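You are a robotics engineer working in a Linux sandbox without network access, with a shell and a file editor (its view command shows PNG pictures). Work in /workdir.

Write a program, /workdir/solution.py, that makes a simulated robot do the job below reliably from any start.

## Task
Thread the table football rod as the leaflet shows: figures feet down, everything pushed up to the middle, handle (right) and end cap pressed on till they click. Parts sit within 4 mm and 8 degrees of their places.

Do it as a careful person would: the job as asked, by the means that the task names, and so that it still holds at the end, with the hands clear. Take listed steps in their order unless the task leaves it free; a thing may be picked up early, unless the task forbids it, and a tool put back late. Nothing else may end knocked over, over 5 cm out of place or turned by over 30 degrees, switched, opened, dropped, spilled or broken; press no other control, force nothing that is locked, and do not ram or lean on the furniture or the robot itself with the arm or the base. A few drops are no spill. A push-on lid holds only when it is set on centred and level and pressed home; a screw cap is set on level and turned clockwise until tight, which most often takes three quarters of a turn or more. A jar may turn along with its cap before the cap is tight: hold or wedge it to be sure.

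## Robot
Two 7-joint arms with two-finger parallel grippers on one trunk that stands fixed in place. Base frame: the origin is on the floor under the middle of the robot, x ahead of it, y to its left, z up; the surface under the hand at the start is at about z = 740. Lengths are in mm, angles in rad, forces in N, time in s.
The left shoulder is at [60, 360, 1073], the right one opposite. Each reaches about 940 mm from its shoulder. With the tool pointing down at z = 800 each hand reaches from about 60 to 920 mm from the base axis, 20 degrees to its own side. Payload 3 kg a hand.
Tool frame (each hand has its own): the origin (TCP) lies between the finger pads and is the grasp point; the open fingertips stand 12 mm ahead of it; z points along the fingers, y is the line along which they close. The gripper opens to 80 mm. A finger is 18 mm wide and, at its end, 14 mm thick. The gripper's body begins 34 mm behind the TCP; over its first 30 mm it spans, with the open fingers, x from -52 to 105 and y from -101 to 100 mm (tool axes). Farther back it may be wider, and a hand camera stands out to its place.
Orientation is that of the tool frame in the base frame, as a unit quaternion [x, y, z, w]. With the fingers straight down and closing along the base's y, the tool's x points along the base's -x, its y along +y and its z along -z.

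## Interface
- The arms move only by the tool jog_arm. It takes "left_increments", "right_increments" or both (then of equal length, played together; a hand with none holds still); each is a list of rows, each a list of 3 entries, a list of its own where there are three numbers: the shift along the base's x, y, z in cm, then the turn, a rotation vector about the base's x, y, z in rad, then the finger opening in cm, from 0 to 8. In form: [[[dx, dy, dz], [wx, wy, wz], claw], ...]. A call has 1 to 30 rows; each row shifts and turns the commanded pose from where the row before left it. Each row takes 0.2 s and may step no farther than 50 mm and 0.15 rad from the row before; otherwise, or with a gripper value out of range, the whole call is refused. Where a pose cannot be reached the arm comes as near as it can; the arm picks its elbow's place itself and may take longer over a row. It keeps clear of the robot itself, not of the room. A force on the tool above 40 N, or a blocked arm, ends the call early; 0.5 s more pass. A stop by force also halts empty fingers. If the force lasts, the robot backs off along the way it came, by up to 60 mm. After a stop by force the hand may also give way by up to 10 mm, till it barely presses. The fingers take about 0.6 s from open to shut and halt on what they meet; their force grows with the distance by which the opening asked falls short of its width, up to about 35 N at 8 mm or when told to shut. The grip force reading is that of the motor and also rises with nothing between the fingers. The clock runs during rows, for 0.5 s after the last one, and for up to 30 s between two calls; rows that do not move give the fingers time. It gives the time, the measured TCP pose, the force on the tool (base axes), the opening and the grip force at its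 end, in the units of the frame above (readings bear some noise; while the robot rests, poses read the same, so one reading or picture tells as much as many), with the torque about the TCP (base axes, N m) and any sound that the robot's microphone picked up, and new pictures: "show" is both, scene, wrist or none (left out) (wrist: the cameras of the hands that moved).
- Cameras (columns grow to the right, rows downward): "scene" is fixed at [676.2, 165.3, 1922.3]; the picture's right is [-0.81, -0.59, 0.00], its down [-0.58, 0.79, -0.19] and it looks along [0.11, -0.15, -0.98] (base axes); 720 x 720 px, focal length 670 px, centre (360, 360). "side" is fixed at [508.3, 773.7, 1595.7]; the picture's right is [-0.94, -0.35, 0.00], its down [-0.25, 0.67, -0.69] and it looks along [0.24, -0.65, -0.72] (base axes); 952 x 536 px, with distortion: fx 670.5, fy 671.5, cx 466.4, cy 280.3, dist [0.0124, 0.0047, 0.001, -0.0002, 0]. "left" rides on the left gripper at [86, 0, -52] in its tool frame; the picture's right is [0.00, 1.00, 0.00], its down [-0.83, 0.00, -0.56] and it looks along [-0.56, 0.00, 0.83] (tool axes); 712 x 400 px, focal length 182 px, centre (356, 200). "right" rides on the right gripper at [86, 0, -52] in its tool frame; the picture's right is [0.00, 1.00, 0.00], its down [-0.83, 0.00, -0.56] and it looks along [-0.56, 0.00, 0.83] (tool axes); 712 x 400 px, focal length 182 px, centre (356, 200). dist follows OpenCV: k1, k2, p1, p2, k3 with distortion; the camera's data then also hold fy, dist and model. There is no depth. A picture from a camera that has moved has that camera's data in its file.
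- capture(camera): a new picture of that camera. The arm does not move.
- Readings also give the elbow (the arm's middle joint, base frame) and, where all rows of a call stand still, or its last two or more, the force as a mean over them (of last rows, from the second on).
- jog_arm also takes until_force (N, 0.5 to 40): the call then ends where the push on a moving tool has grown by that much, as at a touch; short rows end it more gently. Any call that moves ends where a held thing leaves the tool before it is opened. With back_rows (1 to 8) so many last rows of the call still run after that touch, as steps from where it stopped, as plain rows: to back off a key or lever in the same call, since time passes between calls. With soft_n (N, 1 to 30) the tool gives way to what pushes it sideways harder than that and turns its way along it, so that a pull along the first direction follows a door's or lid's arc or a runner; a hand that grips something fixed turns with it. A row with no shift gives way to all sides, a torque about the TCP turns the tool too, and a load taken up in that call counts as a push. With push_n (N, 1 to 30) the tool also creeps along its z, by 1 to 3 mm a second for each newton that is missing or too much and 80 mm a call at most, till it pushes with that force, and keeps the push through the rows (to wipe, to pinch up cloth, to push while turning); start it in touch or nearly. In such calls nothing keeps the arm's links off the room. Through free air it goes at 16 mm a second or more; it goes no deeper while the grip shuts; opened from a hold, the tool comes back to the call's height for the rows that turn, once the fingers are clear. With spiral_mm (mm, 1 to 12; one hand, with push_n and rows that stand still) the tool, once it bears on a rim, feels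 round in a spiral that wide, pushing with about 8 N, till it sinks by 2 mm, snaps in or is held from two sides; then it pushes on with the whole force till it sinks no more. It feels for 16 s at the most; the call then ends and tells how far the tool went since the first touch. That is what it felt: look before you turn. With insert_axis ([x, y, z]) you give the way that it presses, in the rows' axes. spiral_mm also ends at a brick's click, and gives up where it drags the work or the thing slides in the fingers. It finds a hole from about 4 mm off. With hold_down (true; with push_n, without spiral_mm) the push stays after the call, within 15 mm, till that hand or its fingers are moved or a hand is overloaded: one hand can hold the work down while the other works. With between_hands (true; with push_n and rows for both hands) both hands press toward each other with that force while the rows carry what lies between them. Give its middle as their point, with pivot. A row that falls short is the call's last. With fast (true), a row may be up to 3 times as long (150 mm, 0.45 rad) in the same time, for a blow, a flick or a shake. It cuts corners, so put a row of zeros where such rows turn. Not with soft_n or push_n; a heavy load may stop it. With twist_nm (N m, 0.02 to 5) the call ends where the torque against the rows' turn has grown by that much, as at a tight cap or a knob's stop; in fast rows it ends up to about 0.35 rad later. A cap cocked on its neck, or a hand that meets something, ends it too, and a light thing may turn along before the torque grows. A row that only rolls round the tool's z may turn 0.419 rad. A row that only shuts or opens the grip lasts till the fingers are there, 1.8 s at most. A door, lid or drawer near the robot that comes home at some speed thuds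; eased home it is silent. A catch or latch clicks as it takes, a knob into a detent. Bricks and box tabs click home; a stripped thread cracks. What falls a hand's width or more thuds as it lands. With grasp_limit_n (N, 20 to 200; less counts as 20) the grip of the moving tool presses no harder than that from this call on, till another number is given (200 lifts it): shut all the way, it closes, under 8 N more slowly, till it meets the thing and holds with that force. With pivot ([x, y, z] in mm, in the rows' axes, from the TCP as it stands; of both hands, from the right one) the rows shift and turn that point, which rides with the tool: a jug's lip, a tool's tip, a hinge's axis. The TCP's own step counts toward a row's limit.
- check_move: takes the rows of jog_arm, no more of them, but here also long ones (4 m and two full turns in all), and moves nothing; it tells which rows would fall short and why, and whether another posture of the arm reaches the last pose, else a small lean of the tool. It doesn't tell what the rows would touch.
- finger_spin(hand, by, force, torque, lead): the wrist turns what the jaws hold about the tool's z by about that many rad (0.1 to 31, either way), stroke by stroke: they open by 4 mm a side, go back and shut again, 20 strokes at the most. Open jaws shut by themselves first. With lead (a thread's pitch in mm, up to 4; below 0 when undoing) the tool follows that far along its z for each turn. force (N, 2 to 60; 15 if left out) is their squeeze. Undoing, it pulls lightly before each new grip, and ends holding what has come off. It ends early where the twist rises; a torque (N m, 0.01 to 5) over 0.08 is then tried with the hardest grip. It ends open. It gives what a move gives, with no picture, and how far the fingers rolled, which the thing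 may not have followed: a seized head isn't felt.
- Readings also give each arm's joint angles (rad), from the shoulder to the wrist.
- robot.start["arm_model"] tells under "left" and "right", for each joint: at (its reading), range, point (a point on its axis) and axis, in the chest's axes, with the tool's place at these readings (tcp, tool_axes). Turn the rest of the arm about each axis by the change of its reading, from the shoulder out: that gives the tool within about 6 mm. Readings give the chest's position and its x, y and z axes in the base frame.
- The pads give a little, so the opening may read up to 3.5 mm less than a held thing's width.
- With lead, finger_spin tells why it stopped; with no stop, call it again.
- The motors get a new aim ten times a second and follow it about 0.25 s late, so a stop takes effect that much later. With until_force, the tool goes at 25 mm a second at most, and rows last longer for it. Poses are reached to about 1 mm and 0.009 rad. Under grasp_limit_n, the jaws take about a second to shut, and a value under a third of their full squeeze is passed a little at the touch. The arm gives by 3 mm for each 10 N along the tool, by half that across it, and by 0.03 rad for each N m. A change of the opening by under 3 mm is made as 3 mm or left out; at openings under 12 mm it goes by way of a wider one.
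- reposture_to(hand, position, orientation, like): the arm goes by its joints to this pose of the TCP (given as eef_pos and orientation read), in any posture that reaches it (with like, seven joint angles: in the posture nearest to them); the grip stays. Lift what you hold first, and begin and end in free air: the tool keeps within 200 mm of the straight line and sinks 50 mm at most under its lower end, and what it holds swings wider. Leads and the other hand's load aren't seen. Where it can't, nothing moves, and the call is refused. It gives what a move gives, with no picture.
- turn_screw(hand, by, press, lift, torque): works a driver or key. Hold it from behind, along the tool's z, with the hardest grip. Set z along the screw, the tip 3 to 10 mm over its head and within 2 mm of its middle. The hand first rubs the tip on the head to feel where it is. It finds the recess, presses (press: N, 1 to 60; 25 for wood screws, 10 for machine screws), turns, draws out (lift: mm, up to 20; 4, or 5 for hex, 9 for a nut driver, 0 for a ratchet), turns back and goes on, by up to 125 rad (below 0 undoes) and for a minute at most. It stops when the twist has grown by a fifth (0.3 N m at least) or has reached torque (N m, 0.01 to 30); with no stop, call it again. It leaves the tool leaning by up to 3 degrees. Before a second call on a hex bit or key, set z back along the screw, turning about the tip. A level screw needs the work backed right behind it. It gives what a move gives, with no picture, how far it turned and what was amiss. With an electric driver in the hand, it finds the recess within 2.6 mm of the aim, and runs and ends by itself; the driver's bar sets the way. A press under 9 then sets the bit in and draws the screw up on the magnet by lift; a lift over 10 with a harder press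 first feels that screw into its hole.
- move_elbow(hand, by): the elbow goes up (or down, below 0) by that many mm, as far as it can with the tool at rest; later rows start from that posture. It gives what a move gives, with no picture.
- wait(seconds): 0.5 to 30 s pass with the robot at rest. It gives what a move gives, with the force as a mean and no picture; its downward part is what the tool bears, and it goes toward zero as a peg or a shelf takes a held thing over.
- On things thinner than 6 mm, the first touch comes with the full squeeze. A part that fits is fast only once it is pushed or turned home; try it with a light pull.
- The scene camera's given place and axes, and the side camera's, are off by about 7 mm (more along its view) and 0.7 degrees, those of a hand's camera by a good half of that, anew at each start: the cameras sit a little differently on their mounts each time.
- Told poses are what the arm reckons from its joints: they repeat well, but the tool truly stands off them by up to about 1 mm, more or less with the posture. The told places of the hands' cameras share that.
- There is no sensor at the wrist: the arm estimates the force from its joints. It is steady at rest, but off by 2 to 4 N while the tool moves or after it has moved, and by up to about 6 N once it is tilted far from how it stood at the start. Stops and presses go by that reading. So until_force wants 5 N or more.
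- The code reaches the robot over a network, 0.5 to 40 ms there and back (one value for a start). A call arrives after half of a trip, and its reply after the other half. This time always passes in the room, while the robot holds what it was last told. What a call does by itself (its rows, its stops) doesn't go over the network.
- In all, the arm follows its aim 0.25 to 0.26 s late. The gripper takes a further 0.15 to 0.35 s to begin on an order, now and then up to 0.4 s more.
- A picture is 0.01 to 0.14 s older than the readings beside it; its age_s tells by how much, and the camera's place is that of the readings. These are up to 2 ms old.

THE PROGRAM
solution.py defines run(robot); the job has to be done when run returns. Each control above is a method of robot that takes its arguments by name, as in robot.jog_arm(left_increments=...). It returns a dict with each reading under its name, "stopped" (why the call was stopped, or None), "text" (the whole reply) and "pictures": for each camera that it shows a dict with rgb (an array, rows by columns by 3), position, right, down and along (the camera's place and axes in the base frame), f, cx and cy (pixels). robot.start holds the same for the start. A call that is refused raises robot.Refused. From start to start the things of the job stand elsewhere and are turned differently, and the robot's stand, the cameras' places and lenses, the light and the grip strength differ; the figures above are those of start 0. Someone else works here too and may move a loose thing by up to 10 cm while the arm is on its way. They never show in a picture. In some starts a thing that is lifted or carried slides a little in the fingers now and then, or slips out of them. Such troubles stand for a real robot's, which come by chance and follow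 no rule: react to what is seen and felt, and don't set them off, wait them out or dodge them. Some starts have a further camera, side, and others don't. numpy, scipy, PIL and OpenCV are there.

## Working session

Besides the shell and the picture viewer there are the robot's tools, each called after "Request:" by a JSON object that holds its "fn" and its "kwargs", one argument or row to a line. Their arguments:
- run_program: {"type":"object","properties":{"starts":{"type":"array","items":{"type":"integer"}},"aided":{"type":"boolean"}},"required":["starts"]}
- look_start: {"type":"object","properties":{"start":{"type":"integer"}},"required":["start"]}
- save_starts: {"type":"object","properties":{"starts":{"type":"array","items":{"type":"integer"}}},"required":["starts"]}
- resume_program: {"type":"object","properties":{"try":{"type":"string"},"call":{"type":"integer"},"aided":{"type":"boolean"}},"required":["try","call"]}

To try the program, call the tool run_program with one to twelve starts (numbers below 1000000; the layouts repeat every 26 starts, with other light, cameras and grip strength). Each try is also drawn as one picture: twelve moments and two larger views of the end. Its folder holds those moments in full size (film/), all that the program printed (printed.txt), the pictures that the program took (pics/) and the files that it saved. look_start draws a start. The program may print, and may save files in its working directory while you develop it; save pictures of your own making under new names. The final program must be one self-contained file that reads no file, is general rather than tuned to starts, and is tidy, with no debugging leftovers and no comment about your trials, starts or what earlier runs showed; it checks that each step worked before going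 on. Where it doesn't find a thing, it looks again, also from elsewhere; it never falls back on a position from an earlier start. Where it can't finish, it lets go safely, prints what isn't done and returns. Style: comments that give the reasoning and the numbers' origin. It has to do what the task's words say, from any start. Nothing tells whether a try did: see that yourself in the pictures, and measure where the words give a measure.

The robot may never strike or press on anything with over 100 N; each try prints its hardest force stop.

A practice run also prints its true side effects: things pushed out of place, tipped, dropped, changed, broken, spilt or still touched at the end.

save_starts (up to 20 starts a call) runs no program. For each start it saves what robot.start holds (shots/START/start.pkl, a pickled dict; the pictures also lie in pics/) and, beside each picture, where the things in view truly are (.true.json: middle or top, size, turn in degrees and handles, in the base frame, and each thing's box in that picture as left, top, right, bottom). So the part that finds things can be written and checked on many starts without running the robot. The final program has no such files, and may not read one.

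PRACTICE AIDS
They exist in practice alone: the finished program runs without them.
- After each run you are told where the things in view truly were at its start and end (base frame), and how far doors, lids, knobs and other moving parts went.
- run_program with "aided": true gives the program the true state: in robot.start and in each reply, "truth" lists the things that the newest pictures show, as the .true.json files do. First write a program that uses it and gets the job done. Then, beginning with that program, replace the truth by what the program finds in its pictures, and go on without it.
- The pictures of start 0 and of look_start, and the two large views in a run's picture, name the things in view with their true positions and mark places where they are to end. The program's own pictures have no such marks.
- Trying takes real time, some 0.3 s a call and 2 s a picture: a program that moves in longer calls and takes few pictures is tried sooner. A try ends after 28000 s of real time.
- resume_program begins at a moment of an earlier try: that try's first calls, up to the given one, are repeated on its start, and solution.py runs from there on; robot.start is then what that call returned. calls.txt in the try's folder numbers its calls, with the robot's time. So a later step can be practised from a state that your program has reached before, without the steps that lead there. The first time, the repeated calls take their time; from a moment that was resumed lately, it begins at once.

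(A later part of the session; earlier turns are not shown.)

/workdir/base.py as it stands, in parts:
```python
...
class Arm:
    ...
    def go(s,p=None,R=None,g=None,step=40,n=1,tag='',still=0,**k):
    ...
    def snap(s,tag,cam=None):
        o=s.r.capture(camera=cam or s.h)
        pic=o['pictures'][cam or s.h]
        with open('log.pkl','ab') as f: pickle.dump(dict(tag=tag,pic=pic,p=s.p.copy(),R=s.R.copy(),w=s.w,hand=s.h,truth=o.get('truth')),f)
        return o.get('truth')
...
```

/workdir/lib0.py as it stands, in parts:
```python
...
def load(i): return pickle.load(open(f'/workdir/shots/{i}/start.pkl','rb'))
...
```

```bash
cd /workdir && cat src/p4_job.py
```

```text
# ---------------------------------------------------------------- the job

WIDE = downward(-X)     # the camera on the robot's side of the hand sees the table's whole width
HOVER = 62              # from this far above its grip a part is seen well ahead of the fingers
GAP = 15                # between a carried part and the rod's tip
FLIP = np.diag([1., -1, -1])


class Half:
    """One hand, with its board and its half of the rod. Outward is +1 on the left, -1 on the right."""

    def __init__(self, robot, room, side, outward, last):
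        self.hand, self.room, self.outward = Hand(robot, side), room, outward
        self.rod = None         # at the rod's middle, x along this half
        self.board = self.board_home = None
        self.held = self.in_hand = None     # the part in the fingers, and its pose in the tool's frame
        self.parts, seat = [], COLLAR
        for kind, along, across in ORDER + [(last, *LAST_CRADLE)]:
            height = FOOT if kind is FIGURE else kind.width / 2
            cradle = Pose(np.array([along, -outward * across, height]), np.eye(3))
            self.parts.append(Part(kind, cradle, ROD_HALF - DEPTH[kind.name] if kind is last else seat))
            seat += kind.length
        room.halves.append(self)

    # ------------------------------------------------------------ getting about

    def boxes(self, opening=None, kind=None, in_hand=None):
        """The hand with its load; by default as it is now."""
        if opening is None:
            opening = max(self.hand.opening, self.hand.width)
            kind, in_hand = self.held and self.held.kind, self.in_hand
        solids = [in_hand.place(solid) for solid in kind.shape] if kind else []
        return hand_boxes(opening) + [(solid.min(0), solid.max(0)) for solid in solids]

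    def route(self, goal):
        """The lowest way to the pose that keeps clear: up, along and across the rod, down."""
        start, boxes, points = self.hand.aim, self.boxes(), self.room.obstacles()
        margin = min(8, clearance(start, boxes, points) - 1, clearance(goal, boxes, points) - 1)
        # The wrist cannot pass the place where the camera faces away from the robot.
        far_round = np.linalg.norm(turn_between(start.axes, goal.axes)) > 1.75

        def free(first, second):
            steps = (np.linalg.norm(second.at - first.at) / 8
                     + np.linalg.norm(turn_between(first.axes, second.axes)) / .06)
            return all(clearance(first.towards(second, share), boxes, points) > max(margin, 0)
                       for share in np.linspace(0, 1, int(steps) + 2))

        lowest = max(start.at[2], goal.at[2])
        for height in [lowest, *[h for h in TABLE + np.arange(130, 330, 20) if h > lowest + 5]]:
            first, last = start.at_height(height), goal.at_height(height)
            middle = first.towards(last, .5)
            corner = Pose(np.array([min(first.at[0], last.at[0]),
                                    (first if first.at[0] > last.at[0] else last).at[1], height]),
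                          (first if first.at[0] > last.at[0] else last).axes)
            for via in ([Pose(middle.at, WIDE)],) if far_round else ([], [corner]):
                way = [start, first, *via, last, goal]
                way = [pose for pose, before in zip(way[1:], way)
                       if not np.allclose(pose.at, before.at) or not np.allclose(pose.axes, before.axes)]
                if all(map(free, [start, *way], way)):
                    return way or [goal]
        raise Trouble('there is no free way')

    def travel(self, goal, opening=None):
        if opening is not None:
            self.hand.opening = opening
        way = self.route(goal)
        for pose in way:
            self.hand.move(pose, step=30 if self.held else 40, rest=pose is way[-1])
        if np.linalg.norm(self.hand.pose.at - goal.at) > 12:
            self.hand.settle()
            raise Trouble('the arm did not get there')
        self.hand.settle()

    def park(self):
        self.travel(Pose(np.array([450, self.outward * 420, TABLE + 310]), WIDE))

    def overview(self, x, y, height):
        self.travel(Pose(np.array([x, y, TABLE + height]), WIDE), 80)
        return self.hand.look()

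    # ------------------------------------------------------------ the rod

    def survey_room(self):
        """Find the stand, the rod and both boards from high over the table."""
        room = self.room
        for x, y in (700, 0), (720, 120), (680, -120), (740, -40), (640, 60):
            view = self.overview(x, y, 310)
            stand = find_stand(view)
            rod = stand and find_rod(view, stand)
            if rod:
                room.rod, room.stand = rod, rod.at_height(TABLE)
                for half in room.halves:
                    half.rod = Pose(rod.at, upright(half.outward * rod.axes[:, 0]))
                    half.set_board(find_board(view, half.rod))
                return
        raise Trouble('the rod was not found')

    def over_rod(self, distance, height=0):
        return Pose(self.rod.place([distance, 0, height]), self.rod.axes @ FLIP)

    def feel_rod(self):
        """Measure this half of the rod by touch, which also takes out this arm's own errors."""
        hand, points = self.hand, []
        for distance in 240, 375:
            self.travel(self.over_rod(distance, 55), 50)
            if hand.touch(self.over_rod(distance, 0), 8):
                raise Trouble('something lies on the rod')
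            hand.grip(0, grasp_limit_n=20)      # the arm gives way until the rod is between the pads
            if abs(hand.width - 2 * ROD_RADIUS) > 2:
                raise Trouble('the rod is not where it was seen')
            points.append(hand.pose.at)
            hand.relax()
            hand.grip(40)
            hand.move(hand.aim.back(45))
        along = upright(points[1] - points[0])
        self.rod = Pose(level(points[1]) - 375 * along[:, 0] + self.rod.at[2] * UP, along)

        hand.grip(0, grasp_limit_n=200)
        if not hand.touch(self.over_rod(375, 8), 5):
            raise Trouble('the top of the rod was not felt')
        self.rod = self.rod.at_height(hand.pose.at[2] - TIPS - ROD_RADIUS)
        hand.move(self.over_rod(375, 40))
        self.travel(self.over_rod(ROD_HALF + PAD + 25, -2))
        if not hand.touch(self.over_rod(ROD_HALF + PAD - 20, -2), 5):
            raise Trouble("the rod's tip was not felt")
        self.rod = self.rod.shifted((self.rod.local(hand.pose.at)[0] - PAD - ROD_HALF) * along[:, 0])
        hand.move(self.over_rod(ROD_HALF + PAD + 20, 20))

    # ------------------------------------------------------------ the board

    def set_board(self, board):
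        if board:
            self.board = board
            for part in self.parts:
                if part.state == 'cradle':
                    part.pose = board.times(part.cradle)

    def survey_board(self):
        middle = self.board.at if self.board else self.rod.place([220, 0, 0]) - 140 * X
        for back, aside, height in (25, 0, 210), (0, 80, 260), (50, -80, 300):
            view = self.overview(middle[0] - back, middle[1] + aside, height)
            board = find_board(view, self.rod)
            if board:
                self.set_board(board)
                self.board_home = self.board_home or board
                return view
        raise Trouble('the board was not found')

    def off_rod(self, point):
        """How far the point lies from the rod, on the robot's side."""
        return self.outward * self.rod.local(point)[1]

    def draw_board_out(self):
        """Draw the board from under the rod, until the hand fits between its parts and the rod.

        The hand is 105 mm wide to each side and a threaded part 17.5, so the far row of cradles
        must be 124 mm from the rod. The open fingertips press on the lane between the rows.
        """
        hand = self.hand
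        for _ in range(4):
            board = self.board
            if all(self.off_rod(part.pose.at) > 124 for part in self.parts if part.state == 'cradle'):
                return
            to_robot = self.outward * self.rod.axes[:, 1]
            goal = Pose(board.at + (LAST_CRADLE[1] + 138 - self.off_rod(board.at)) * to_robot, self.rod.axes)
            goal = goal.shifted(7 * unit(goal.at - board.at))   # the arm lags the pull by this much
            press = Pose(np.array([-10, 7 * self.outward, TIPS]), downward(self.outward * Y, 6))
            self.travel(board.times(press).shifted(30 * UP), 80)
            if not hand.touch(board.times(press).shifted(-8 * UP), 6):
                raise Trouble('the board was not felt')
            start, end = hand.aim, goal.times(press).at_height(hand.aim.at[2])
            rows = int(np.clip(max(np.linalg.norm(end.at - start.at) / 6,
                                   np.linalg.norm(turn_between(start.axes, end.axes)) / .025), 1, 26))
            hand.send([hand.row(start, start)] * 4 + [hand.row(start, end, rows)] * rows, push_n=24)
            hand.settle()
            hand.move(hand.aim.shifted(45 * UP), step=15, rest=2)
            hand.settle()
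            self.set_board(goal)
            self.survey_board()
        raise Trouble('the board does not come out from under the rod')

    def put_board_back(self):
        """Push the empty board back to its place, with the open fingertips at its near edge."""
        hand = self.hand
        for _ in range(4):
            self.survey_board()
            board, home = self.board, self.board_home
            if (np.linalg.norm(home.at - board.at) < 25
                    and np.linalg.norm(turn_between(board.axes, home.axes)) < np.radians(15)):
                return
            edge = Pose(np.array([0, self.outward * (BOARD_HALF[1] + PAD), TIPS - 5.5]),
                        downward(self.outward * Y))
            start, end = board.times(edge), board.towards(home, .93).times(edge)
            behind = start.shifted(10 * start.axes[:, 0])
            self.travel(behind.back(30), 80)
            if hand.touch(behind, 6):
                hand.move(hand.aim.back(1.5))
            for pose in start, end:
                if hand.touch(pose.at_height(hand.aim.at[2]), 15):
                    break
            hand.move(hand.aim.shifted(6 * hand.aim.axes[:, 0]).back(35))
        raise Trouble('the board is not back in its place')

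    # ------------------------------------------------------------ a part's way to the rod

    def on_rod(self, kind, distance, roll=0):
        """The pose of a part on the rod with its inner face this far from the middle."""
        return self.rod.times(Pose((distance + kind.length / 2) * X, turn(X, -self.outward * roll)))

    def usual_grip(self, part):
        """From above, camera outward, the fingertips 2.5 mm over the cradles' 4 mm rails."""
        point = part.pose.place(part.kind.hold * X)
        height = point[2] + 4 if part.kind is FIGURE else BOARD_TOP + 6.5 + TIPS
        return Pose(point, downward(part.pose.axes[:, 0])).at_height(height)

    def locate(self, part):
        """Look at the part from just above its grip. True if it lies where it was expected."""
        kind = part.kind
        self.travel(self.usual_grip(part).back(HOVER), kind.width + 16)
        view = self.hand.look()
        pose = fit_resting(view, kind, part.pose)
        colour, sharpness = match_part(view, kind, pose)
        self.note('locate', part, part.pose.local(pose.at), colour, sharpness)
        if np.linalg.norm(pose.at - part.pose.at) > 8 or sharpness < .42 or colour < (-.2 if kind is WASHER else .4):
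            return False
        part.pose = pose
        return True

    def note(self, *what):
        pass

    def pick(self, part):
        hand, kind = self.hand, part.kind
        if not self.locate(part):
            self.survey_board()
            self.draw_board_out()
            if not self.locate(part):
                raise Trouble(f'the {kind.name} was not found')
        tool = self.usual_grip(part)
        if hand.touch(tool, 8) and hand.pose.at[2] > tool.at[2] + 3:
            hand.move(tool.back(HOVER))
            raise Trouble(f'the fingers met something over the {kind.name}')
        self.close(kind)
        if not -5 < hand.width - kind.width < 1.5:
            hand.grip(kind.width + 16)
            hand.move(tool.back(HOVER))
            raise Trouble(f'the fingers missed the {kind.name}')
        # The pads have brought the part to their middle and into line with them.
        self.held, part.state = part, 'held'
        self.in_hand = Pose(hand.pose.local(part.pose.at) * [1, 0, 1], FLIP)
        hand.relax()
        hand.move(hand.aim.back(25), step=8)
        hand.move(hand.aim.back(HOVER - 25), step=20)

    def close(self, kind):
        # The full squeeze would flatten the rubber bumper's bore.
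        self.hand.grip(0, grasp_limit_n=20 if kind is BUMPER else 200)

    def carrying(self, distance, roll):
        """The tool's pose that has the held part on the rod's axis at this distance."""
        return self.on_rod(self.held.kind, distance, roll).times(self.in_hand.inverse())

    def choose_roll(self, part):
        """Near the rod's middle the arm is stretched, unless the hand leans towards the robot."""
        if part.kind is not FIGURE:
            for roll in 0, 20, 35:
                if self.hand.reaches(self.carrying(ROD_HALF, roll), self.carrying(part.seat - 30, roll)):
                    return roll
        return 0

    def check_load(self):
        """Look where the part sits in the fingers now."""
        hand, kind = self.hand, self.held.kind
        if hand.width < kind.width / 2:
            raise Slipped(f'the {kind.name} has left the fingers')
        before = hand.pose.times(self.in_hand)
        pose, change, sharpness = fit_held(hand.look(), kind, hand.pose, before)
        self.note('held', self.held, change, sharpness)
        return pose

    def thread(self, part, roll):
        """Bring the part on to the rod's tip, feeling round for the bore if it does not go."""
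        hand, kind = self.hand, part.kind
        self.travel(self.carrying(ROD_HALF + GAP, roll))
        seen = self.check_load()
        inward = -self.rod.axes[:, 0]
        depth = min(20, DEPTH.get(kind.name, 30) - 10)
        # The rod has to part the squeezed rubber, which takes more force.
        force = 25 if kind is BUMPER else 12
        lead = hand.pose.times(self.in_hand).place(-kind.length / 2 * X)
        sag = lead[2] - seen.place(-kind.length / 2 * X)[2]
        # The chamfers catch about 2.5 mm, and a part slides mostly up or down between the pads.
        first = [sag] if abs(sag) > 3 else []
        for lift, aside in [*[(z, 0) for z in first + [0, 3, -3, 6, -6, 9, 12]], (0, 3), (0, -3)]:
            shift = lift * UP + aside * self.rod.axes[:, 1]
            hand.move(self.carrying(ROD_HALF + 5, roll).shifted(shift), step=8)
            hand.touch(self.carrying(ROD_HALF - depth, roll).shifted(shift), force)
            got = (hand.pose.at - self.carrying(ROD_HALF, roll).at) @ inward
            self.note('thread', part, lift, aside, got)
            if got > 7:
                break
            hand.move(self.carrying(ROD_HALF + 5, roll).shifted(shift), step=8)
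        else:
            raise Trouble(f'the {kind.name} does not go on the rod')
        # The rod now tells where the part sits in the fingers.
        hand.relax()
        part.state, part.pose = 'rod', self.on_rod(kind, ROD_HALF - got, roll)
        self.in_hand = Pose(hand.pose.local(part.pose.at), self.in_hand.axes)

    def push_home(self, part, roll):
        """Slide the held part inward until it rests on the one before it."""
        hand, kind = self.hand, part.kind
        if kind is FIGURE:
            # The next part pushes it the last stretch, over which it swings into hanging plumb.
            # This also spares the arm the reach to the middle with the hand upright.
            distance = max(part.seat + 35, 200)
            hand.move(self.carrying(distance, roll), step=10)
        else:
            hand.move(self.carrying(part.seat + 10, roll), step=10)
            for force in 8, 16:
                hand.touch(self.carrying(part.seat - 6, roll), force)
                distance = self.rod.local(hand.pose.place(self.in_hand.at))[0] - kind.length / 2
                if distance < part.seat + 2.5:
                    break
            self.note('home', part, distance - part.seat)
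        part.pose = self.on_rod(kind, distance)

    def press_on(self, part, roll):
        """Press the handle or cap on until it clicks.

        The arm gives 1.6 N a mm, so each 5 mm that its aim goes on adds 8 N.
        """
        hand = self.hand
        hand.touch(self.carrying(part.seat, roll), 12)
        hand.clicked = False
        for beyond in range(0, 30, 5):
            hand.move(self.carrying(part.seat - beyond, roll), step=2.5, rest=1)
            self.note('press', part, beyond, self.rod.local(hand.pose.place(self.in_hand.at))[0] - part.kind.length / 2 - part.seat, hand.force, hand.clicked)
            if hand.clicked:
                part.pose = self.on_rod(part.kind, part.seat)
                return
        raise Trouble(f'the {part.kind.name} did not click')

    def let_go(self):
        hand, part = self.hand, self.held
        hand.relax()
        hand.grip(part.kind.width + 14)
        self.held = None
        hand.move(hand.aim.back(HOVER), step=25, rest=1)
        hand.settle()

    def see_on_rod(self, part, view):
        """Fit the part's place along the rod, and a figure's swing about it."""
        kind = part.kind
        distance = self.rod.local(part.pose.at)[0] - kind.length / 2
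        area = view.cover(kind.shape, part.pose, kind.colour)[1]

        def score(change):
            pose = self.on_rod(kind, distance + change[0], change[1])
            return view.outline(kind.shape, pose) + .3 * view.cover(kind.shape, pose, kind.colour)[0] / area

        change, top = climb(score, (1.5, 2 if kind is FIGURE else 0))
        self.note('seen', part, distance + change[0] - part.seat, change, top)
        return distance + change[0], change[1], top

    def fit(self, part):
        self.pick(part)
        roll = self.choose_roll(part)
        self.thread(part, roll)
        (self.press_on if part.kind.name in DEPTH else self.push_home)(part, roll)
        self.let_go()
        self.see_on_rod(part, self.hand.look())
        part.state = 'home'
        index = self.parts.index(part)
        for earlier in self.parts[:index]:
            earlier.pose = self.on_rod(earlier.kind, earlier.seat)

    def work(self):
        self.survey_board()
        self.draw_board_out()
        self.feel_rod()
        for part in self.parts:
            self.fit(part)
        self.put_board_back()


def run(robot):
    room = Room()
    right, left = Half(robot, room, 'right', -1, HANDLE), Half(robot, room, 'left', 1, CAP)
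    left.park()
    right.survey_room()
    for half in right, left:
        try:
            half.work()
        except Trouble as trouble:
            print(f'The {half.hand.side} half is not done: {trouble}.')
            half.hand.look()
            if half.held:
                half.let_go()
            half.survey_board()
        half.park()
```

View /workdir/start0/pics/000_scene.png

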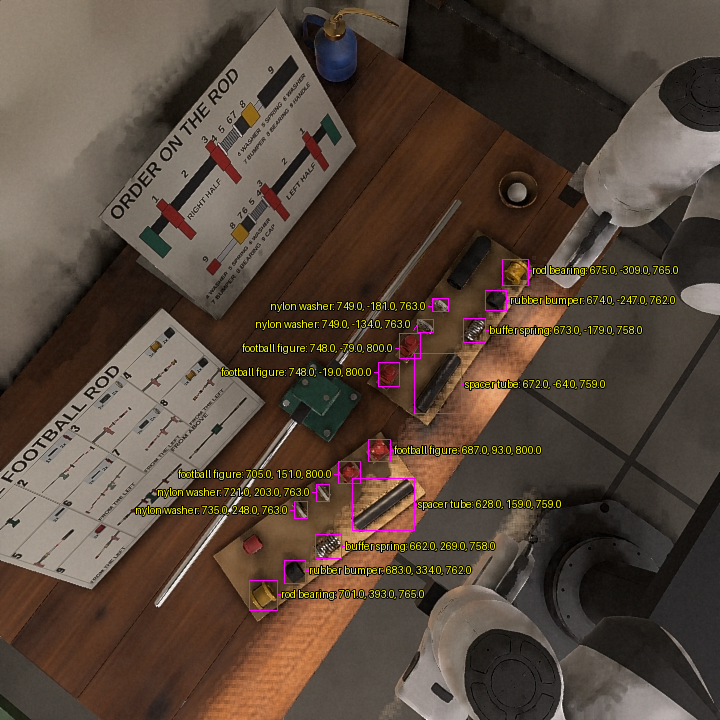

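```bash
cd /workdir && ls; ls runs | tail -30; ls runs/019_start208; sed -n 235,262p runs/019_start208/calls.txt; tail -20 runs/019_start208/notes.txt; cat runs/019_start208/printed.txt | tail -30; cat base.py lib0.py mont.py
```

```text
__pycache__
base.py
boards.pkl
crop.py
dev
e1.py
e10.py
e2.py
e3.py
e4.py
e5.py
e6.py
e7.py
e8.py
e9.py
kin.py
lib0.py
mk.sh
mont.py
pics
runs
shots
solution.py
src
start0
v
009_start3
010_start3
011_start2
012_start25
013_start25
014_start25
015_start25
016_start100
016_start101
016_start102
016_start103
016_start104
016_start105
016_start106
016_start107
017_start103
018_start200
018_start201
019_start202
019_start203
019_start204
019_start205
019_start206
019_start207
019_start208
019_start209
019_start210
019_start211
019_start212
019_start213
calls.txt
film
film.png
log.pkl
notes.txt
pics
printed.txt
solution.py
235 317.6 s jog_arm
236 318.3 s jog_arm
237 321.2 s jog_arm
238 322.1 s jog_arm
239 323.3 s jog_arm
240 324.4 s jog_arm
241 325.5 s jog_arm
242 326.8 s jog_arm
243 328.8 s jog_arm
244 330.1 s jog_arm
245 330.1 s capture
246 331.4 s jog_arm
247 334.7 s jog_arm
248 334.7 s capture
249 335.8 s jog_arm
250 337.5 s jog_arm
251 339.6 s jog_arm
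252 340.7 s jog_arm
253 344.6 s jog_arm
254 344.6 s capture
[216 296] r home bearing 0.32
[220 299]   pic 26 fit
[220 299] r seen bearing -0.14 [-0.5  0. ] 0.65
[223 302]   pic 27 locate
[223 302] r locate handle [-2.   2.6  0. ] 0.93 0.60
[233 315]   pic 28 check_load
[233 315] r held handle [-0.8  1.7  1.2] 0.59
[235 318] r thread handle 0 0 20.54
[238 322] r press handle 0 1.67 [-5.8 -2.7  1.1] False
[239 323] r press handle 5 1.57 [ -7.8 -11.2   1.8] False
[240 324] r press handle 10 1.47 [ -7.  -17.6   1.7] False
[241 326]   !! press_on None snap
[241 326] r press handle 15 0.27 [ -8.4 -21.9   2.6] True
[245 330]   pic 29 fit
[245 330] r seen handle -0.09 [-0.1  0. ] 0.89
[248 335]   pic 30 survey_board
[248 335] r survey_board rod [819.3  80.3 854.3] 0.04 board [ 642.1 -166.4] -0.58
[253 345]   !! touch stopped in row 16 (right hand): the force on the tool passed its limit at 40 N (the readings are from after th None
[254 345]   pic 31 run
[254 345]   TROUBLE in survey_board Trouble('there is no free way')
  File "solution.py", line 456, in move
    raise (Slipped if 'left the tool' in stopped else Trouble)(stopped)
<run_path>.Trouble: stopped in row 16 (right hand): the force on the tool passed its limit at 40 N (the readings are from after the stop); the commanded pose is now the measured one

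During handling of the above exception, another exception occurred:

Traceback (most recent call last):
  File "solution.py", line 1007, in run
    _run(_Spy(robot))
    ~~~~^^^^^^^^^^^^^
  File "solution.py", line 958, in run
    half.survey_board()
    ~~~~~~~~~~~~~~~~~^^
  File "solution.py", line 998, in g
    try: r = f(s, *a, **k)
             ~^^^^^^^^^^^^
  File "solution.py", line 699, in survey_board
    view = self.overview(middle[0] - back, middle[1] + aside, height)
  File "solution.py", line 636, in overview
    self.travel(Pose(np.array([x, y, TABLE + height]), WIDE), 80)
    ~~~~~~~~~~~^^^^^^^^^^^^^^^^^^^^^^^^^^^^^^^^^^^^^^^^^^^^^^^^^^
  File "solution.py", line 624, in travel
    way = self.route(goal)
  File "solution.py", line 619, in route
    raise Trouble('there is no free way')
<run_path>.Trouble: there is no free way
import numpy as np, pickle
from scipy.spatial.transform import Rotation as Rot
np.set_printoptions(precision=1,suppress=True,linewidth=200)
def ori(xdir_deg,pitch=0,roll=0):
    a=np.radians(xdir_deg); x=np.array([np.cos(a),np.sin(a),0]); z=np.array([0,0,-1.]); y=np.cross(z,x)
    R=np.c_[x,y,z]
    return R@Rot.from_euler('X',roll,degrees=True).as_matrix()@Rot.from_euler('Y',-pitch,degrees=True).as_matrix()
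LOG=[]
STD={'time','left_eef_pos','left_orientation','left_contact_force','left_wrist_torque','left_gripper_width','left_grip_force','left_joint angles','left_elbow','right_eef_pos','right_orientation','right_contact_force','right_wrist_torque','right_gripper_width','right_grip_force','right_joint angles','right_elbow','chest position','chest axes','truth','pictures','text','stopped','left_mean force','right_mean force'}
class Arm:
    def __init__(s,robot,h):
        s.r=robot;s.h=h;s.take(robot.start);s.g=s.w;s.c=s.p.copy();s.C=s.R.copy()
    def take(s,o):
        s.o=o;s.p=np.array(o[s.h+'_eef_pos']);s.R=Rot.from_quat(o[s.h+'_orientation']).as_matrix()
        s.f=np.array(o[s.h+'_contact_force']);s.w=o[s.h+'_gripper_width'];s.t=np.array(o[s.h+'_wrist_torque'])
    def go(s,p=None,R=None,g=None,step=40,n=1,tag='',still=0,**k):
        p=s.c if p is None else np.array(p,float);R=s.C if R is None else R
        if g is not None: s.g=g
        d=p-s.c;w=Rot.from_matrix(R@s.C.T).as_rotvec();G=float(np.clip(s.g/10,0,8))
        n=int(max(n,np.ceil(np.linalg.norm(d)/step),np.ceil(np.linalg.norm(w)/.13)))
        if n+still>30:
            m=(n+1)//2; o=s.go(s.c+d*m/n,Rot.from_rotvec(w*m/n).as_matrix()@s.C,step=step,**k)
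            return o if o['stopped'] else s.go(p,R,step=step,tag=tag,still=still,**k)
        o=s.r.jog_arm(**{s.h+'_increments':[[list(d/n/10),list(w/n),G]]*n+[[[0,0,0],[0,0,0],G]]*still},**k);s.take(o)
        if not o['stopped']: s.c=p.copy();s.C=R
        elif "row's line" in o['stopped'] and d@d>0:
            u=(s.p-s.c)@d/(d@d);s.c=s.c+u*d;s.C=Rot.from_rotvec(w*u).as_matrix()@s.C
        else: s.c=s.p.copy();s.C=s.R.copy()
        if tag or o['stopped']:
            ex=[l for l in o['text'].split('\n') if l.split(':')[0] not in STD and 'joints allow' not in l]
            print(f"{tag} t={o['time']:.1f} c={s.c} p={s.p} f={s.f} tq={np.round(s.t*100)} w={s.w} gf={o[s.h+'_grip_force']}",[e[:75] for e in ex])
        return o
    def sync(s): s.c=s.p.copy();s.C=s.R.copy()
    def snap(s,tag,cam=None):
        o=s.r.capture(camera=cam or s.h)
        pic=o['pictures'][cam or s.h]
        with open('log.pkl','ab') as f: pickle.dump(dict(tag=tag,pic=pic,p=s.p.copy(),R=s.R.copy(),w=s.w,hand=s.h,truth=o.get('truth')),f)
        return o.get('truth')
def dump(): pickle.dump(LOG,open('log.pkl','wb'))
def near(t,p):
    x=min(t,key=lambda x:np.linalg.norm(np.array(x['centre'])-p)); return x['name'],x['centre'],x['yaw'],x['tilt']
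import pickle, numpy as np, cv2, json
def load(i): return pickle.load(open(f'/workdir/shots/{i}/start.pkl','rb'))
def proj(p,X):
    X=np.asarray(X,float)-p['position']
    x=X@p['right'];y=X@p['down'];z=X@p['along']
    u=x/z;v=y/z
    if 'dist' in p:
        k1,k2,p1,p2,k3=p['dist'];r2=u*u+v*v;g=1+k1*r2+k2*r2**2+k3*r2**3
        u,v=u*g+2*p1*u*v+p2*(r2+2*u*u),v*g+p1*(r2+2*v*v)+2*p2*u*v
    return np.stack([p['cx']+p['f']*u,p['cy']+p.get('fy',p['f'])*v],-1)
def ortho(p,z,x0,x1,y0,y1,s=1.):
    xs=np.arange(x1,x0,-1/s);ys=np.arange(y1,y0,-1/s)
    X,Y=np.meshgrid(xs,ys,indexing='ij')
    uv=proj(p,np.stack([X,Y,np.full_like(X,z)],-1)).astype(np.float32)
    return cv2.remap(p['rgb'],uv[...,0]-.5,uv[...,1]-.5,cv2.INTER_CUBIC)

def log(run):
    import glob
    d=glob.glob(f'/workdir/runs/{int(run):03d}_*')[0] if not isinstance(run,str) or run.isdigit() else run
    L=[]
    with open(d+'/log.pkl','rb') as f:
        while True:
            try: x=pickle.load(f)
            except EOFError: break
            L+=x if isinstance(x,list) else [x]
    return L
import sys,pickle,cv2,numpy as np
def mont(ims,tags,cols,out,s=1.):
    h=max(i.shape[0] for i in ims);w=max(i.shape[1] for i in ims);T=[]
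    for im,t in zip(ims,tags):
        c=np.zeros((h,w,3),np.uint8);c[:im.shape[0],:im.shape[1]]=im
        c=cv2.resize(c,None,fx=s,fy=s,interpolation=cv2.INTER_CUBIC if s>1 else cv2.INTER_AREA)
        cv2.putText(c,str(t),(4,16),0,.55,(255,255,0),1);T.append(c)
    while len(T)%cols:T.append(T[0]*0)
    cv2.imwrite(out,np.vstack([np.hstack(T[i:i+cols]) for i in range(0,len(T),cols)])[...,::-1])
if __name__=='__main__':
    L=__import__('lib0').log(sys.argv[1])
    idx=eval(sys.argv[2]) if len(sys.argv)>2 else range(len(L))
    mont([L[i]['pic']['rgb'] for i in idx],[f"{i} {L[i]['tag']}" for i in idx],int(sys.argv[3]) if len(sys.argv)>3 else 2,'/workdir/v/a.png',float(sys.argv[4]) if len(sys.argv)>4 else 1.)
```

```bash
cd /workdir && cat > e11.py <<'E'
def run(robot):
    a=Arm(robot,'right')
    print(a.p,a.R,a.f,robot.start['right_joint angles'],robot.start['right_elbow'])
    for i in range(16):
        o=a.go(a.c+[6,0,0],step=6,tag=f'{i}')
        print('   ',o['right_joint angles'],o['right_elbow'])
        if o['stopped']: break
    a.snap('a'); a.snap('s','scene')
E
cat base.py e11.py > solution.py
```

```text
(no output)
```

Request:
{"fn": "resume_program", "kwargs": {
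  "try": "019_start208",
  "call": 252
}}

```text
start 208: the program ran to its end; ended at 352 s after 18 calls; force stops 0; side effects: rod board right is still touched; picture: runs/020_start208/film.png
truly, at the start (base frame, mm): football figure middle [748.0, -19.0, 800.0], turned -89.0 degrees; spacer tube middle [672.0, -64.0, 759.0], turned -89.0 degrees; football figure middle [748.0, -79.0, 800.0], turned -89.0 degrees; nylon washer middle [749.0, -134.0, 763.0], turned -89.0 degrees; buffer spring middle [673.0, -179.0, 758.0], turned -89.0 degrees; nylon washer middle [749.0, -181.0, 763.0], turned -89.0 degrees; rubber bumper middle [674.0, -247.0, 762.0], turned -89.0 degrees; rod bearing middle [675.0, -309.0, 765.0], turned -89.0 degrees; football figure middle [687.0, 93.0, 800.0], turned -107.0 degrees; spacer tube middle [628.0, 159.0, 759.0], turned -107.0 degrees; football figure middle [705.0, 151.0, 800.0], turned -107.0 degrees; nylon washer middle [721.0, 203.0, 763.0], turned -107.0 degrees; buffer spring middle [662.0, 269.0, 758.0], turned -107.0 degrees; nylon washer middle [735.0, 248.0, 763.0], turned -107.0 degrees; rubber bumper middle [683.0, 334.0, 762.0], turned -107.0 degrees; rod bearing middle [701.0, 393.0, 765.0], turned -107.0 degrees
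truly, at the end (base frame, mm): football figure middle [820.0, 10.0, 834.0], turned -90.0 degrees; spacer tube middle [820.0, -60.0, 854.0], turned -90.0 degrees; football figure middle [820.0, -130.0, 834.0], turned -90.0 degrees; nylon washer middle [820.0, -144.0, 854.0], turned -90.0 degrees; buffer spring middle [820.0, -167.0, 854.0], turned -90.0 degrees; nylon washer middle [820.0, -189.0, 854.0], turned -90.0 degrees; rubber bumper middle [820.0, -203.0, 854.0], turned -90.0 degrees; rod bearing middle [820.0, -229.0, 854.0], turned -90.0 degrees; football figure middle [687.0, 93.0, 800.0], turned -107.0 degrees; spacer tube middle [628.0, 159.0, 759.0], turned -107.0 degrees; football figure middle [705.0, 151.0, 800.0], turned -107.0 degrees; nylon washer middle [721.0, 203.0, 763.0], turned -107.0 degrees; buffer spring middle [662.0, 269.0, 758.0], turned -107.0 degrees; nylon washer middle [735.0, 248.0, 763.0], turned -107.0 degrees; rubber bumper middle [683.0, 334.0, 762.0], turned -107.0 degrees; rod bearing middle [701.0, 393.0, 765.0], turned -107.0 degrees
] p=[ 590.2 -165.5  755.4] f=[-5.9  0.8  4.1] tq=[-17. -20.  27.] w=80.0 gf=0.1 []
    [0.293, 0.618, 0.051, 2.119, -0.068, 0.408, 0.405] [298.0, -284.1, 1282.9]
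4 t=344.5 c=[ 597.6 -166.1  755. ] p=[ 596.4 -165.7  755. ] f=[-4.3  1.6  1.1] tq=[-29.  -2.   5.] w=80.0 gf=0.1 []
    [0.291, 0.63, 0.051, 2.096, -0.068, 0.419, 0.403] [301.1, -282.9, 1279.9]
5 t=345.2 c=[ 603.6 -166.1  755. ] p=[ 603.1 -165.7  756. ] f=[-5.6  0.8  2.3] tq=[-15. -35.  19.] w=80.0 gf=0.0 []
    [0.286, 0.639, 0.051, 2.073, -0.066, 0.431, 0.398] [302.9, -283.9, 1278.0]
6 t=345.9 c=[ 609.6 -166.1  755. ] p=[ 609.  -165.9  755.1] f=[-3.7  0.2  1.5] tq=[-11. -23.  -4.] w=80.0 gf=0.0 []
    [0.286, 0.651, 0.049, 2.053, -0.066, 0.443, 0.396] [304.9, -283.8, 1275.0]
7 t=346.6 c=[ 615.6 -166.1  755. ] p=[ 614.3 -165.9  755.2] f=[-5.3  0.  -0.2] tq=[ -5. -36.  -8.] w=80.0 gf=0.0 []
    [0.281, 0.66, 0.051, 2.032, -0.066, 0.454, 0.391] [306.9, -284.2, 1272.1]
8 t=347.4 c=[ 621.6 -166.1  755. ] p=[ 621.5 -166.1  755.6] f=[-3.6  0.2  0.3] tq=[-18. -19.   9.] w=80.0 gf=0.1 []
    [0.278, 0.672, 0.051, 2.007, -0.065, 0.466, 0.384] [310.0, -284.1, 1268.8]
9 t=348.1 c=[ 627.6 -166.1  755. ] p=[ 627.3 -166.   754.7] f=[-2.9  1.1  1.4] tq=[-31. -13.  17.] w=80.0 gf=0.1 []
    [0.276, 0.684, 0.051, 1.984, -0.065, 0.478, 0.38] [313.0, -284.2, 1266.0]
10 t=348.8 c=[ 633.6 -166.1  755. ] p=[ 633.3 -165.9  755.2] f=[-4.1 -0.2  1.7] tq=[-21. -21.   1.] w=80.0 gf=0.0 []
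    [0.272, 0.695, 0.051, 1.962, -0.063, 0.49, 0.377] [315.0, -283.9, 1263.0]
11 t=349.5 c=[ 639.6 -166.1  755. ] p=[ 639.  -165.6  755.9] f=[-6.7  0.2  1.3] tq=[  2. -35.   8.] w=80.0 gf=0.1 []
    [0.272, 0.703, 0.049, 1.941, -0.065, 0.501, 0.375] [315.9, -283.9, 1260.8]
12 t=350.2 c=[ 645.6 -166.1  755. ] p=[ 644.9 -165.8  755.3] f=[-8.3  0.4  0.4] tq=[-16. -46.  -5.] w=80.0 gf=0.0 []
    [0.269, 0.716, 0.051, 1.916, -0.063, 0.513, 0.37] [318.9, -284.9, 1256.9]
13 t=350.9 c=[ 651.6 -166.1  755. ] p=[ 651.4 -165.9  755.4] f=[-4.6  0.3  0.2] tq=[-10. -33. -10.] w=80.0 gf=0.0 []
    [0.267, 0.728, 0.049, 1.892, -0.063, 0.525, 0.367] [320.9, -285.0, 1254.0]
14 t=351.6 c=[ 657.6 -166.1  755. ] p=[ 657.  -165.9  755.2] f=[-3.9 -0.1  0.2] tq=[ -8. -21.  -1.] w=80.0 gf=0.2 []
    [0.264, 0.74, 0.051, 1.869, -0.061, 0.538, 0.363] [323.1, -285.2, 1251.1]
15 t=352.4 c=[ 663.6 -166.1  755. ] p=[ 662.2 -166.   755.6] f=[-7.2 -0.6  2.4] tq=[  5. -16.  12.] w=80.0 gf=0.0 []
    [0.262, 0.75, 0.049, 1.847, -0.061, 0.55, 0.361] [325.0, -285.1, 1248.0]
```

```bash
cd /workdir && cat > e11.py <<'E'
def run(robot):
    a=Arm(robot,'right')
    print(robot.start['text'])
    a.snap('a'); a.snap('s','scene')
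E
cat base.py e11.py > solution.py
```

```text
(no output)
```

Request:
{"fn": "resume_program", "kwargs": {
  "try": "019_start208",
  "call": 253
}}

```text
start 208: the program ran to its end; ended at 345 s after 2 calls; force stops 1, the hardest at 40 N; side effects: none; picture: runs/021_start208/film.png
truly, at the start (base frame, mm): football figure middle [748.0, -19.0, 800.0], turned -89.0 degrees; spacer tube middle [672.0, -64.0, 759.0], turned -89.0 degrees; football figure middle [748.0, -79.0, 800.0], turned -89.0 degrees; nylon washer middle [749.0, -134.0, 763.0], turned -89.0 degrees; buffer spring middle [673.0, -179.0, 758.0], turned -89.0 degrees; nylon washer middle [749.0, -181.0, 763.0], turned -89.0 degrees; rubber bumper middle [674.0, -247.0, 762.0], turned -89.0 degrees; rod bearing middle [675.0, -309.0, 765.0], turned -89.0 degrees; football figure middle [687.0, 93.0, 800.0], turned -107.0 degrees; spacer tube middle [628.0, 159.0, 759.0], turned -107.0 degrees; football figure middle [705.0, 151.0, 800.0], turned -107.0 degrees; nylon washer middle [721.0, 203.0, 763.0], turned -107.0 degrees; buffer spring middle [662.0, 269.0, 758.0], turned -107.0 degrees; nylon washer middle [735.0, 248.0, 763.0], turned -107.0 degrees; rubber bumper middle [683.0, 334.0, 762.0], turned -107.0 degrees; rod bearing middle [701.0, 393.0, 765.0], turned -107.0 degrees
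truly, at the end (base frame, mm): football figure middle [820.0, 10.0, 834.0], turned -90.0 degrees; spacer tube middle [820.0, -60.0, 854.0], turned -90.0 degrees; football figure middle [820.0, -130.0, 834.0], turned -90.0 degrees; nylon washer middle [820.0, -144.0, 854.0], turned -90.0 degrees; buffer spring middle [820.0, -167.0, 854.0], turned -90.0 degrees; nylon washer middle [820.0, -189.0, 854.0], turned -90.0 degrees; rubber bumper middle [820.0, -203.0, 854.0], turned -90.0 degrees; rod bearing middle [820.0, -229.0, 854.0], turned -90.0 degrees; football figure middle [687.0, 93.0, 800.0], turned -107.0 degrees; spacer tube middle [628.0, 159.0, 759.0], turned -107.0 degrees; football figure middle [705.0, 151.0, 800.0], turned -107.0 degrees; nylon washer middle [721.0, 203.0, 763.0], turned -107.0 degrees; buffer spring middle [662.0, 269.0, 758.0], turned -107.0 degrees; nylon washer middle [735.0, 248.0, 763.0], turned -107.0 degrees; rubber bumper middle [683.0, 334.0, 762.0], turned -107.0 degrees; rod bearing middle [701.0, 393.0, 765.0], turned -107.0 degrees
time: 344.6
left_eef_pos: [449.9, 420.9, 1050.1]
left_orientation: [0.0, 1.0, 0.0, 0.0]
left_contact_force: [1.7, 2.4, -0.4]
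left_wrist_torque: [-0.1, 0.36, -0.01]
left_gripper_width: 80.0
left_grip_force: 0.1
left_joint angles: [-0.031, -0.449, -0.119, 2.583, -0.061, 1.005, -0.106]
left_elbow: [-3.1, 368.2, 1392.9]
right_eef_pos: [626.0, -169.1, 755.5]
right_orientation: [0.005, 1.0, 0.001, -0.001]
right_contact_force: [-0.5, 0.8, -1.1]
right_wrist_torque: [-0.21, 0.14, -0.09]
right_gripper_width: 80.0
right_grip_force: 0.0
right_joint angles: [0.271, 0.677, 0.051, 1.995, -0.065, 0.471, 0.377]
right_elbow: [312.0, -286.0, 1268.0]
right joints allow a turn about the tool's z of: [2.269, -4.712]
chest position: [-0.1, 0.0, 1073.0]
chest axes: [[1.0, 0.0, 0.0], [0.0, 1.0, 0.0], [0.0, 0.0, 1.0]]
stops so far: 1, the hardest at 40 N
stopped in row 16 (right hand): the force on the tool passed its limit at 40 N (the readings are from after the stop); the commanded pose is now the measured one
```

```bash
cd /workdir && grep -n -B6 -A6 "passed its limit" runs/019_start202/notes.txt | cut -c1-260; grep -n -B3 -A2 "passed its limit" runs/019_start207/notes.txt | cut -c1-200; grep -h "survey_board rod" runs/019*/notes.txt | awk '{print $3,$0}' | cut -c1-120 | awk 'NR<=40'; python3 -c "
import pickle,numpy as np
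b=pickle.load(open('boards.pkl','rb'));print(type(b),len(b));print(b if len(str(b))<3000 else str(b)[:3000])"
```

```text
95-[299 421] l held figure [0.7 0.9 1.1] 0.52
96-[301 424] l thread figure 0 0 19.56
97-[307 433]   pic 37 fit
98-[307 433] l seen figure 143.69 [ 1.7 -0.2] 0.55
99-[310 436]   pic 38 locate
100-[310 436] l locate tube [ 0.2 -1.5  0. ] 0.97 0.59
101:[312 441]   !! grip stopped in row 1 (left hand): the force on the tool passed its limit at 40 N (the readings are from after the  None
102:[312 441]   SKIP tube Trouble('stopped in row 1 (left hand): the force on the tool passed its limit at 40 N (the readings 
103-[313 441]   pic 39 _fit2
104-[317 447]   pic 40 survey_board
105-[317 447] l survey_board rod [819.7  80.8 855.1] -0.04 board [652.4 385.6] 1.33
106-[320 449]   pic 41 _fit2
107-[320 449]   TRUTH [('figure', [822.0, 293.0, 835.0], -90.0, 5), ('r tube', [615.0, 281.0, 759.0], -91.0, 0), ('figure', [691.0, 294.0, 800.0], -91.0, 0), ('washer', [692.0, 349.0, 763.0], -91.0, 0), ('spring', [618.0, 396.0, 759.0], -91.0, 5), ('washer', [
108-[323 454]   pic 42 locate
--
163-[476 660]   !! press_on None snap
164-[476 660] l press cap 15 -0.22 [ 3.9 28.  -1.5] True
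165-[480 664]   pic 62 fit
166-[480 664] l seen cap 0.00 [0. 0.] 0.91
167-[483 669]   pic 63 survey_board
168-[483 669] l survey_board rod [819.7  80.8 855.1] -0.04 board [651.6 385.9] 1.27
169:[488 677]   !! touch stopped in row 8 (left hand): the force on the tool passed its limit at 40 N (the readings are from after the  None
170-[489 677]   pic 64 run
171-[489 677]   TROUBLE in survey_board Trouble('there is no free way')
164-[498 678] l seen cap 0.75 [0.8 0. ] 0.94
165-[501 683]   pic 61 survey_board
166-[501 683] l survey_board rod [819.3  79.  855.1] 0.13 board [645.8 370.2] -1.00
167:[506 691]   !! touch stopped in row 7 (left hand): the force on the tool passed its limit at 40 N (the readings are from after the  None
168-[507 691]   pic 62 run
169-[507 691]   TROUBLE in survey_board Trouble('there is no free way')
r [8 11] r survey_board rod [825.1  84.1 854.5] -0.34 board [ 690.8 -106. ] 1.35
r [17 24] r survey_board rod [825.1  84.1 854.5] -0.34 board [ 651.  -102.9] -0.21
r [140 200] r survey_board rod [821.   79.7 855.1] -0.17 board [ 650.7 -102.4] -0.05
r [241 330] r survey_board rod [821.   79.7 855.1] -0.17 board [ 651.5 -102.6] 0.08
r [250 341] r survey_board rod [821.   79.7 855.1] -0.17 board [ 689.2 -103.7] 1.02
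l [255 349] l survey_board rod [825.1  84.1 854.5] 0.34 board [740.  385.8] 0.90
l [264 363] l survey_board rod [825.1  84.1 854.5] 0.34 board [652.  385.8] 1.21
l [317 447] l survey_board rod [819.7  80.8 855.1] -0.04 board [652.4 385.6] 1.33
l [483 669] l survey_board rod [819.7  80.8 855.1] -0.04 board [651.6 385.9] 1.27
r [8 9] r survey_board rod [822.2  81.9 854.5] -0.16 board [ 657.9 -107.2] 3.66
r [17 21] r survey_board rod [822.2  81.9 854.5] -0.16 board [ 646.5 -109.5] 0.28
r [248 335] r survey_board rod [819.3  80.2 854.2] 0.04 board [ 645.7 -109. ] 0.23
l [253 342] l survey_board rod [822.2  81.9 854.5] 0.16 board [717.8 355.6] 18.28
l [262 357] l survey_board rod [822.2  81.9 854.5] 0.16 board [648.2 356.5] 2.91
l [488 664] l survey_board rod [820.   79.9 854.5] 0.00 board [647.9 357.1] 2.75
l [497 678] l survey_board rod [820.   79.9 854.5] 0.00 board [718.5 356.7] 12.12
r [8 11] r survey_board rod [822.3  82.6 854.5] 0.11 board [ 654.4 -147.6] 3.48
r [17 22] r survey_board rod [822.3  82.6 854.5] 0.11 board [ 648.1 -148.7] 1.79
r [246 326] r survey_board rod [819.4  80.2 855.1] 0.13 board [ 648.7 -149.8] 1.94
l [251 334] l survey_board rod [822.3  82.6 854.5] -0.11 board [713.7 350.5] -14.23
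l [260 348] l survey_board rod [822.3  82.6 854.5] -0.11 board [645.2 346.9] -0.61
l [487 654] l survey_board rod [820.4  79.7 855.6] 0.00 board [644.8 346.6] -0.62
l [496 667] l survey_board rod [820.4  79.7 855.6] 0.00 board [712.1 347.8] -8.63
r [8 13] r survey_board rod [822.   81.3 854.5] -0.47 board [ 654.6 -101.8] -2.53
r [17 24] r survey_board rod [822.   81.3 854.5] -0.47 board [ 645.8 -102.1] -0.97
r [73 109] r survey_board rod [819.6  79.9 854.1] 0.04 board [ 645.8 -102.3] -1.08
r [133 181] r survey_board rod [819.6  79.9 854.1] 0.04 board [ 645.8 -101.9] -0.96
r [194 265] r survey_board rod [819.6  79.9 854.1] 0.04 board [ 645.8 -101.7] -1.33
r [294 399] r survey_board rod [819.6  79.9 854.1] 0.04 board [ 645.6 -102.5] -1.21
l [299 407] l survey_board rod [822.   81.3 854.5] 0.47 board [724.7 358.5] 20.47
l [308 422] l survey_board rod [822.   81.3 854.5] 0.47 board [646.7 359.6] 3.59
l [346 479] l survey_board rod [820.3  80.2 854.2] -0.04 board [646.8 359.5] 3.71
l [418 580] l survey_board rod [820.3  80.2 854.2] -0.04 board [646.4 358.4] 3.77
l [548 750] l survey_board rod [820.3  80.2 854.2] -0.04 board [646.6 358.7] 3.83
l [557 766] l survey_board rod [820.3  80.2 854.2] -0.04 board [719.6 356.4] 14.52
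r [8 9] r survey_board rod [821.7  83.6 854.5] 0.16 board [ 686.2 -103.6] 0.60
r [17 22] r survey_board rod [821.7  83.6 854.5] 0.16 board [ 650.6 -101.6] 1.04
r [250 338] r survey_board rod [819.4  81.6 854.8] 0.04 board [ 649.2 -102.1] 0.48
r [259 349] r survey_board rod [819.4  81.6 854.8] 0.04 board [ 682.9 -100.9] 0.61
l [264 358] l survey_board rod [821.7  83.6 854.5] -0.16 board [731.2 341.2] 5.21
<class 'dict'> 52
{(0, 0): (array([748., -19.]), array([ 0.00982754, -0.99995171]), array([0.99995171, 0.00982754])), (0, 1): (array([687.,  93.]), array([0.29701682, 0.95487225]), array([ 0.95487225, -0.29701682])), (1, 0): (array([690.,  42.]), array([ 0.05901029, -0.99825737]), array([0.99825737, 0.05901029])), (1, 1): (array([685., 180.]), array([0.0320033 , 0.99948776]), array([ 0.99948776, -0.0320033 ])), (2, 0): (array([723.,  -6.]), array([ 0.27537052, -0.96133817]), array([0.96133817, 0.27537052])), (2, 1): (array([701., 193.]), array([0.32432432, 0.94594595]), array([ 0.94594595, -0.32432432])), (3, 0): (array([691.,  14.]), array([ 0.002457  , -0.99999698]), array([0.99999698, 0.002457  ])), (3, 1): (array([712., 134.]), array([-0.08853979,  0.99607264]), array([0.99607264, 0.08853979])), (4, 0): (array([705., -12.]), array([ 0.01474041, -0.99989135]), array([0.99989135, 0.01474041])), (4, 1): (array([723., 205.]), array([0.10827065, 0.99412145]), array([ 0.99412145, -0.10827065])), (5, 0): (array([722.,  -2.]), array([-0.05152851, -0.99867152]), array([ 0.99867152, -0.05152851])), (5, 1): (array([683.,  91.]), array([0.04173265, 0.99912881]), array([ 0.99912881, -0.04173265])), (6, 0): (array([775., -17.]), array([-0.15482668, -0.98794165]), array([ 0.98794165, -0.15482668])), (6, 1): (array([712., 131.]), array([0.25062106, 0.96808527]), array([ 0.96808527,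 -0.25062106])), (7, 0): (array([699.,  39.]), array([ 0.01965222, -0.99980688]), array([0.99980688, 0.01965222])), (7, 1): (array([691., 120.]), array([0.21589129, 0.97641741]), array([ 0.97641741, -0.21589129])), (8, 0): (array([706.,  33.]), array([ 0.10583784, -0.9943834 ]), array([0.9943834 , 0.10583784])), (8, 1): (array([707., 134.]), array([-0.04920142,  0.99878888]), array([0.99878888, 0.04920142])), (9, 0): (array([700.,  29.]), array([ 0.34627433, -0.9381333 ]), array([0.9381333 , 0.34627433])), (9, 1): (array([757., 187.]), array([-0.1918571 ,  0.98142287]), array([0.98142287, 0.1918571 ])), (10, 0): (array([723.,  10.]), array([-0.04173265, -0.99912881]), array([ 0.99912881, -0.04173265])), (10, 1): (array([695., 214.]), array([0.23095614, 0.97296416]), array([ 0.97296416, -0.23095614])), (11, 0): (array([767., -17.]), array([-0.2483162 , -0.96867903]), array([ 0.96867903, -0.2483162 ])), (11, 1): (array([705., 111.]), array([0.06651901, 0.99778516]), array([ 0.99778516, -0.06651901])), (12, 0): (array([713.,  83.]), array([ 0.00737081, -0.99997284]), array([0.99997284, 0.00737081])), (12, 1): (array([740., 228.]), array([-0.16240352,  0.98672443]), array([0.98672443, 0.16240352])), (13, 0): (array([770., -19.]), array([ 0.03683003, -0.99932154]), array([0.99932154, 0.03683003])), (13, 1): (array([725., 228.]), array([0.06635589, 0.99779602]), array([ 0.99779602, -0.06635589])), (14, 0): (array([700.,  88.]), array([ 0.3389804 , -0.94079343]), array([0.94079343, 0.3389804 ])), (14, 1): (array([763., 225.]), array([-0.15482668,  0.98794165]), array([0.98794165, 0.15482668])), (15, 0): (a
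```

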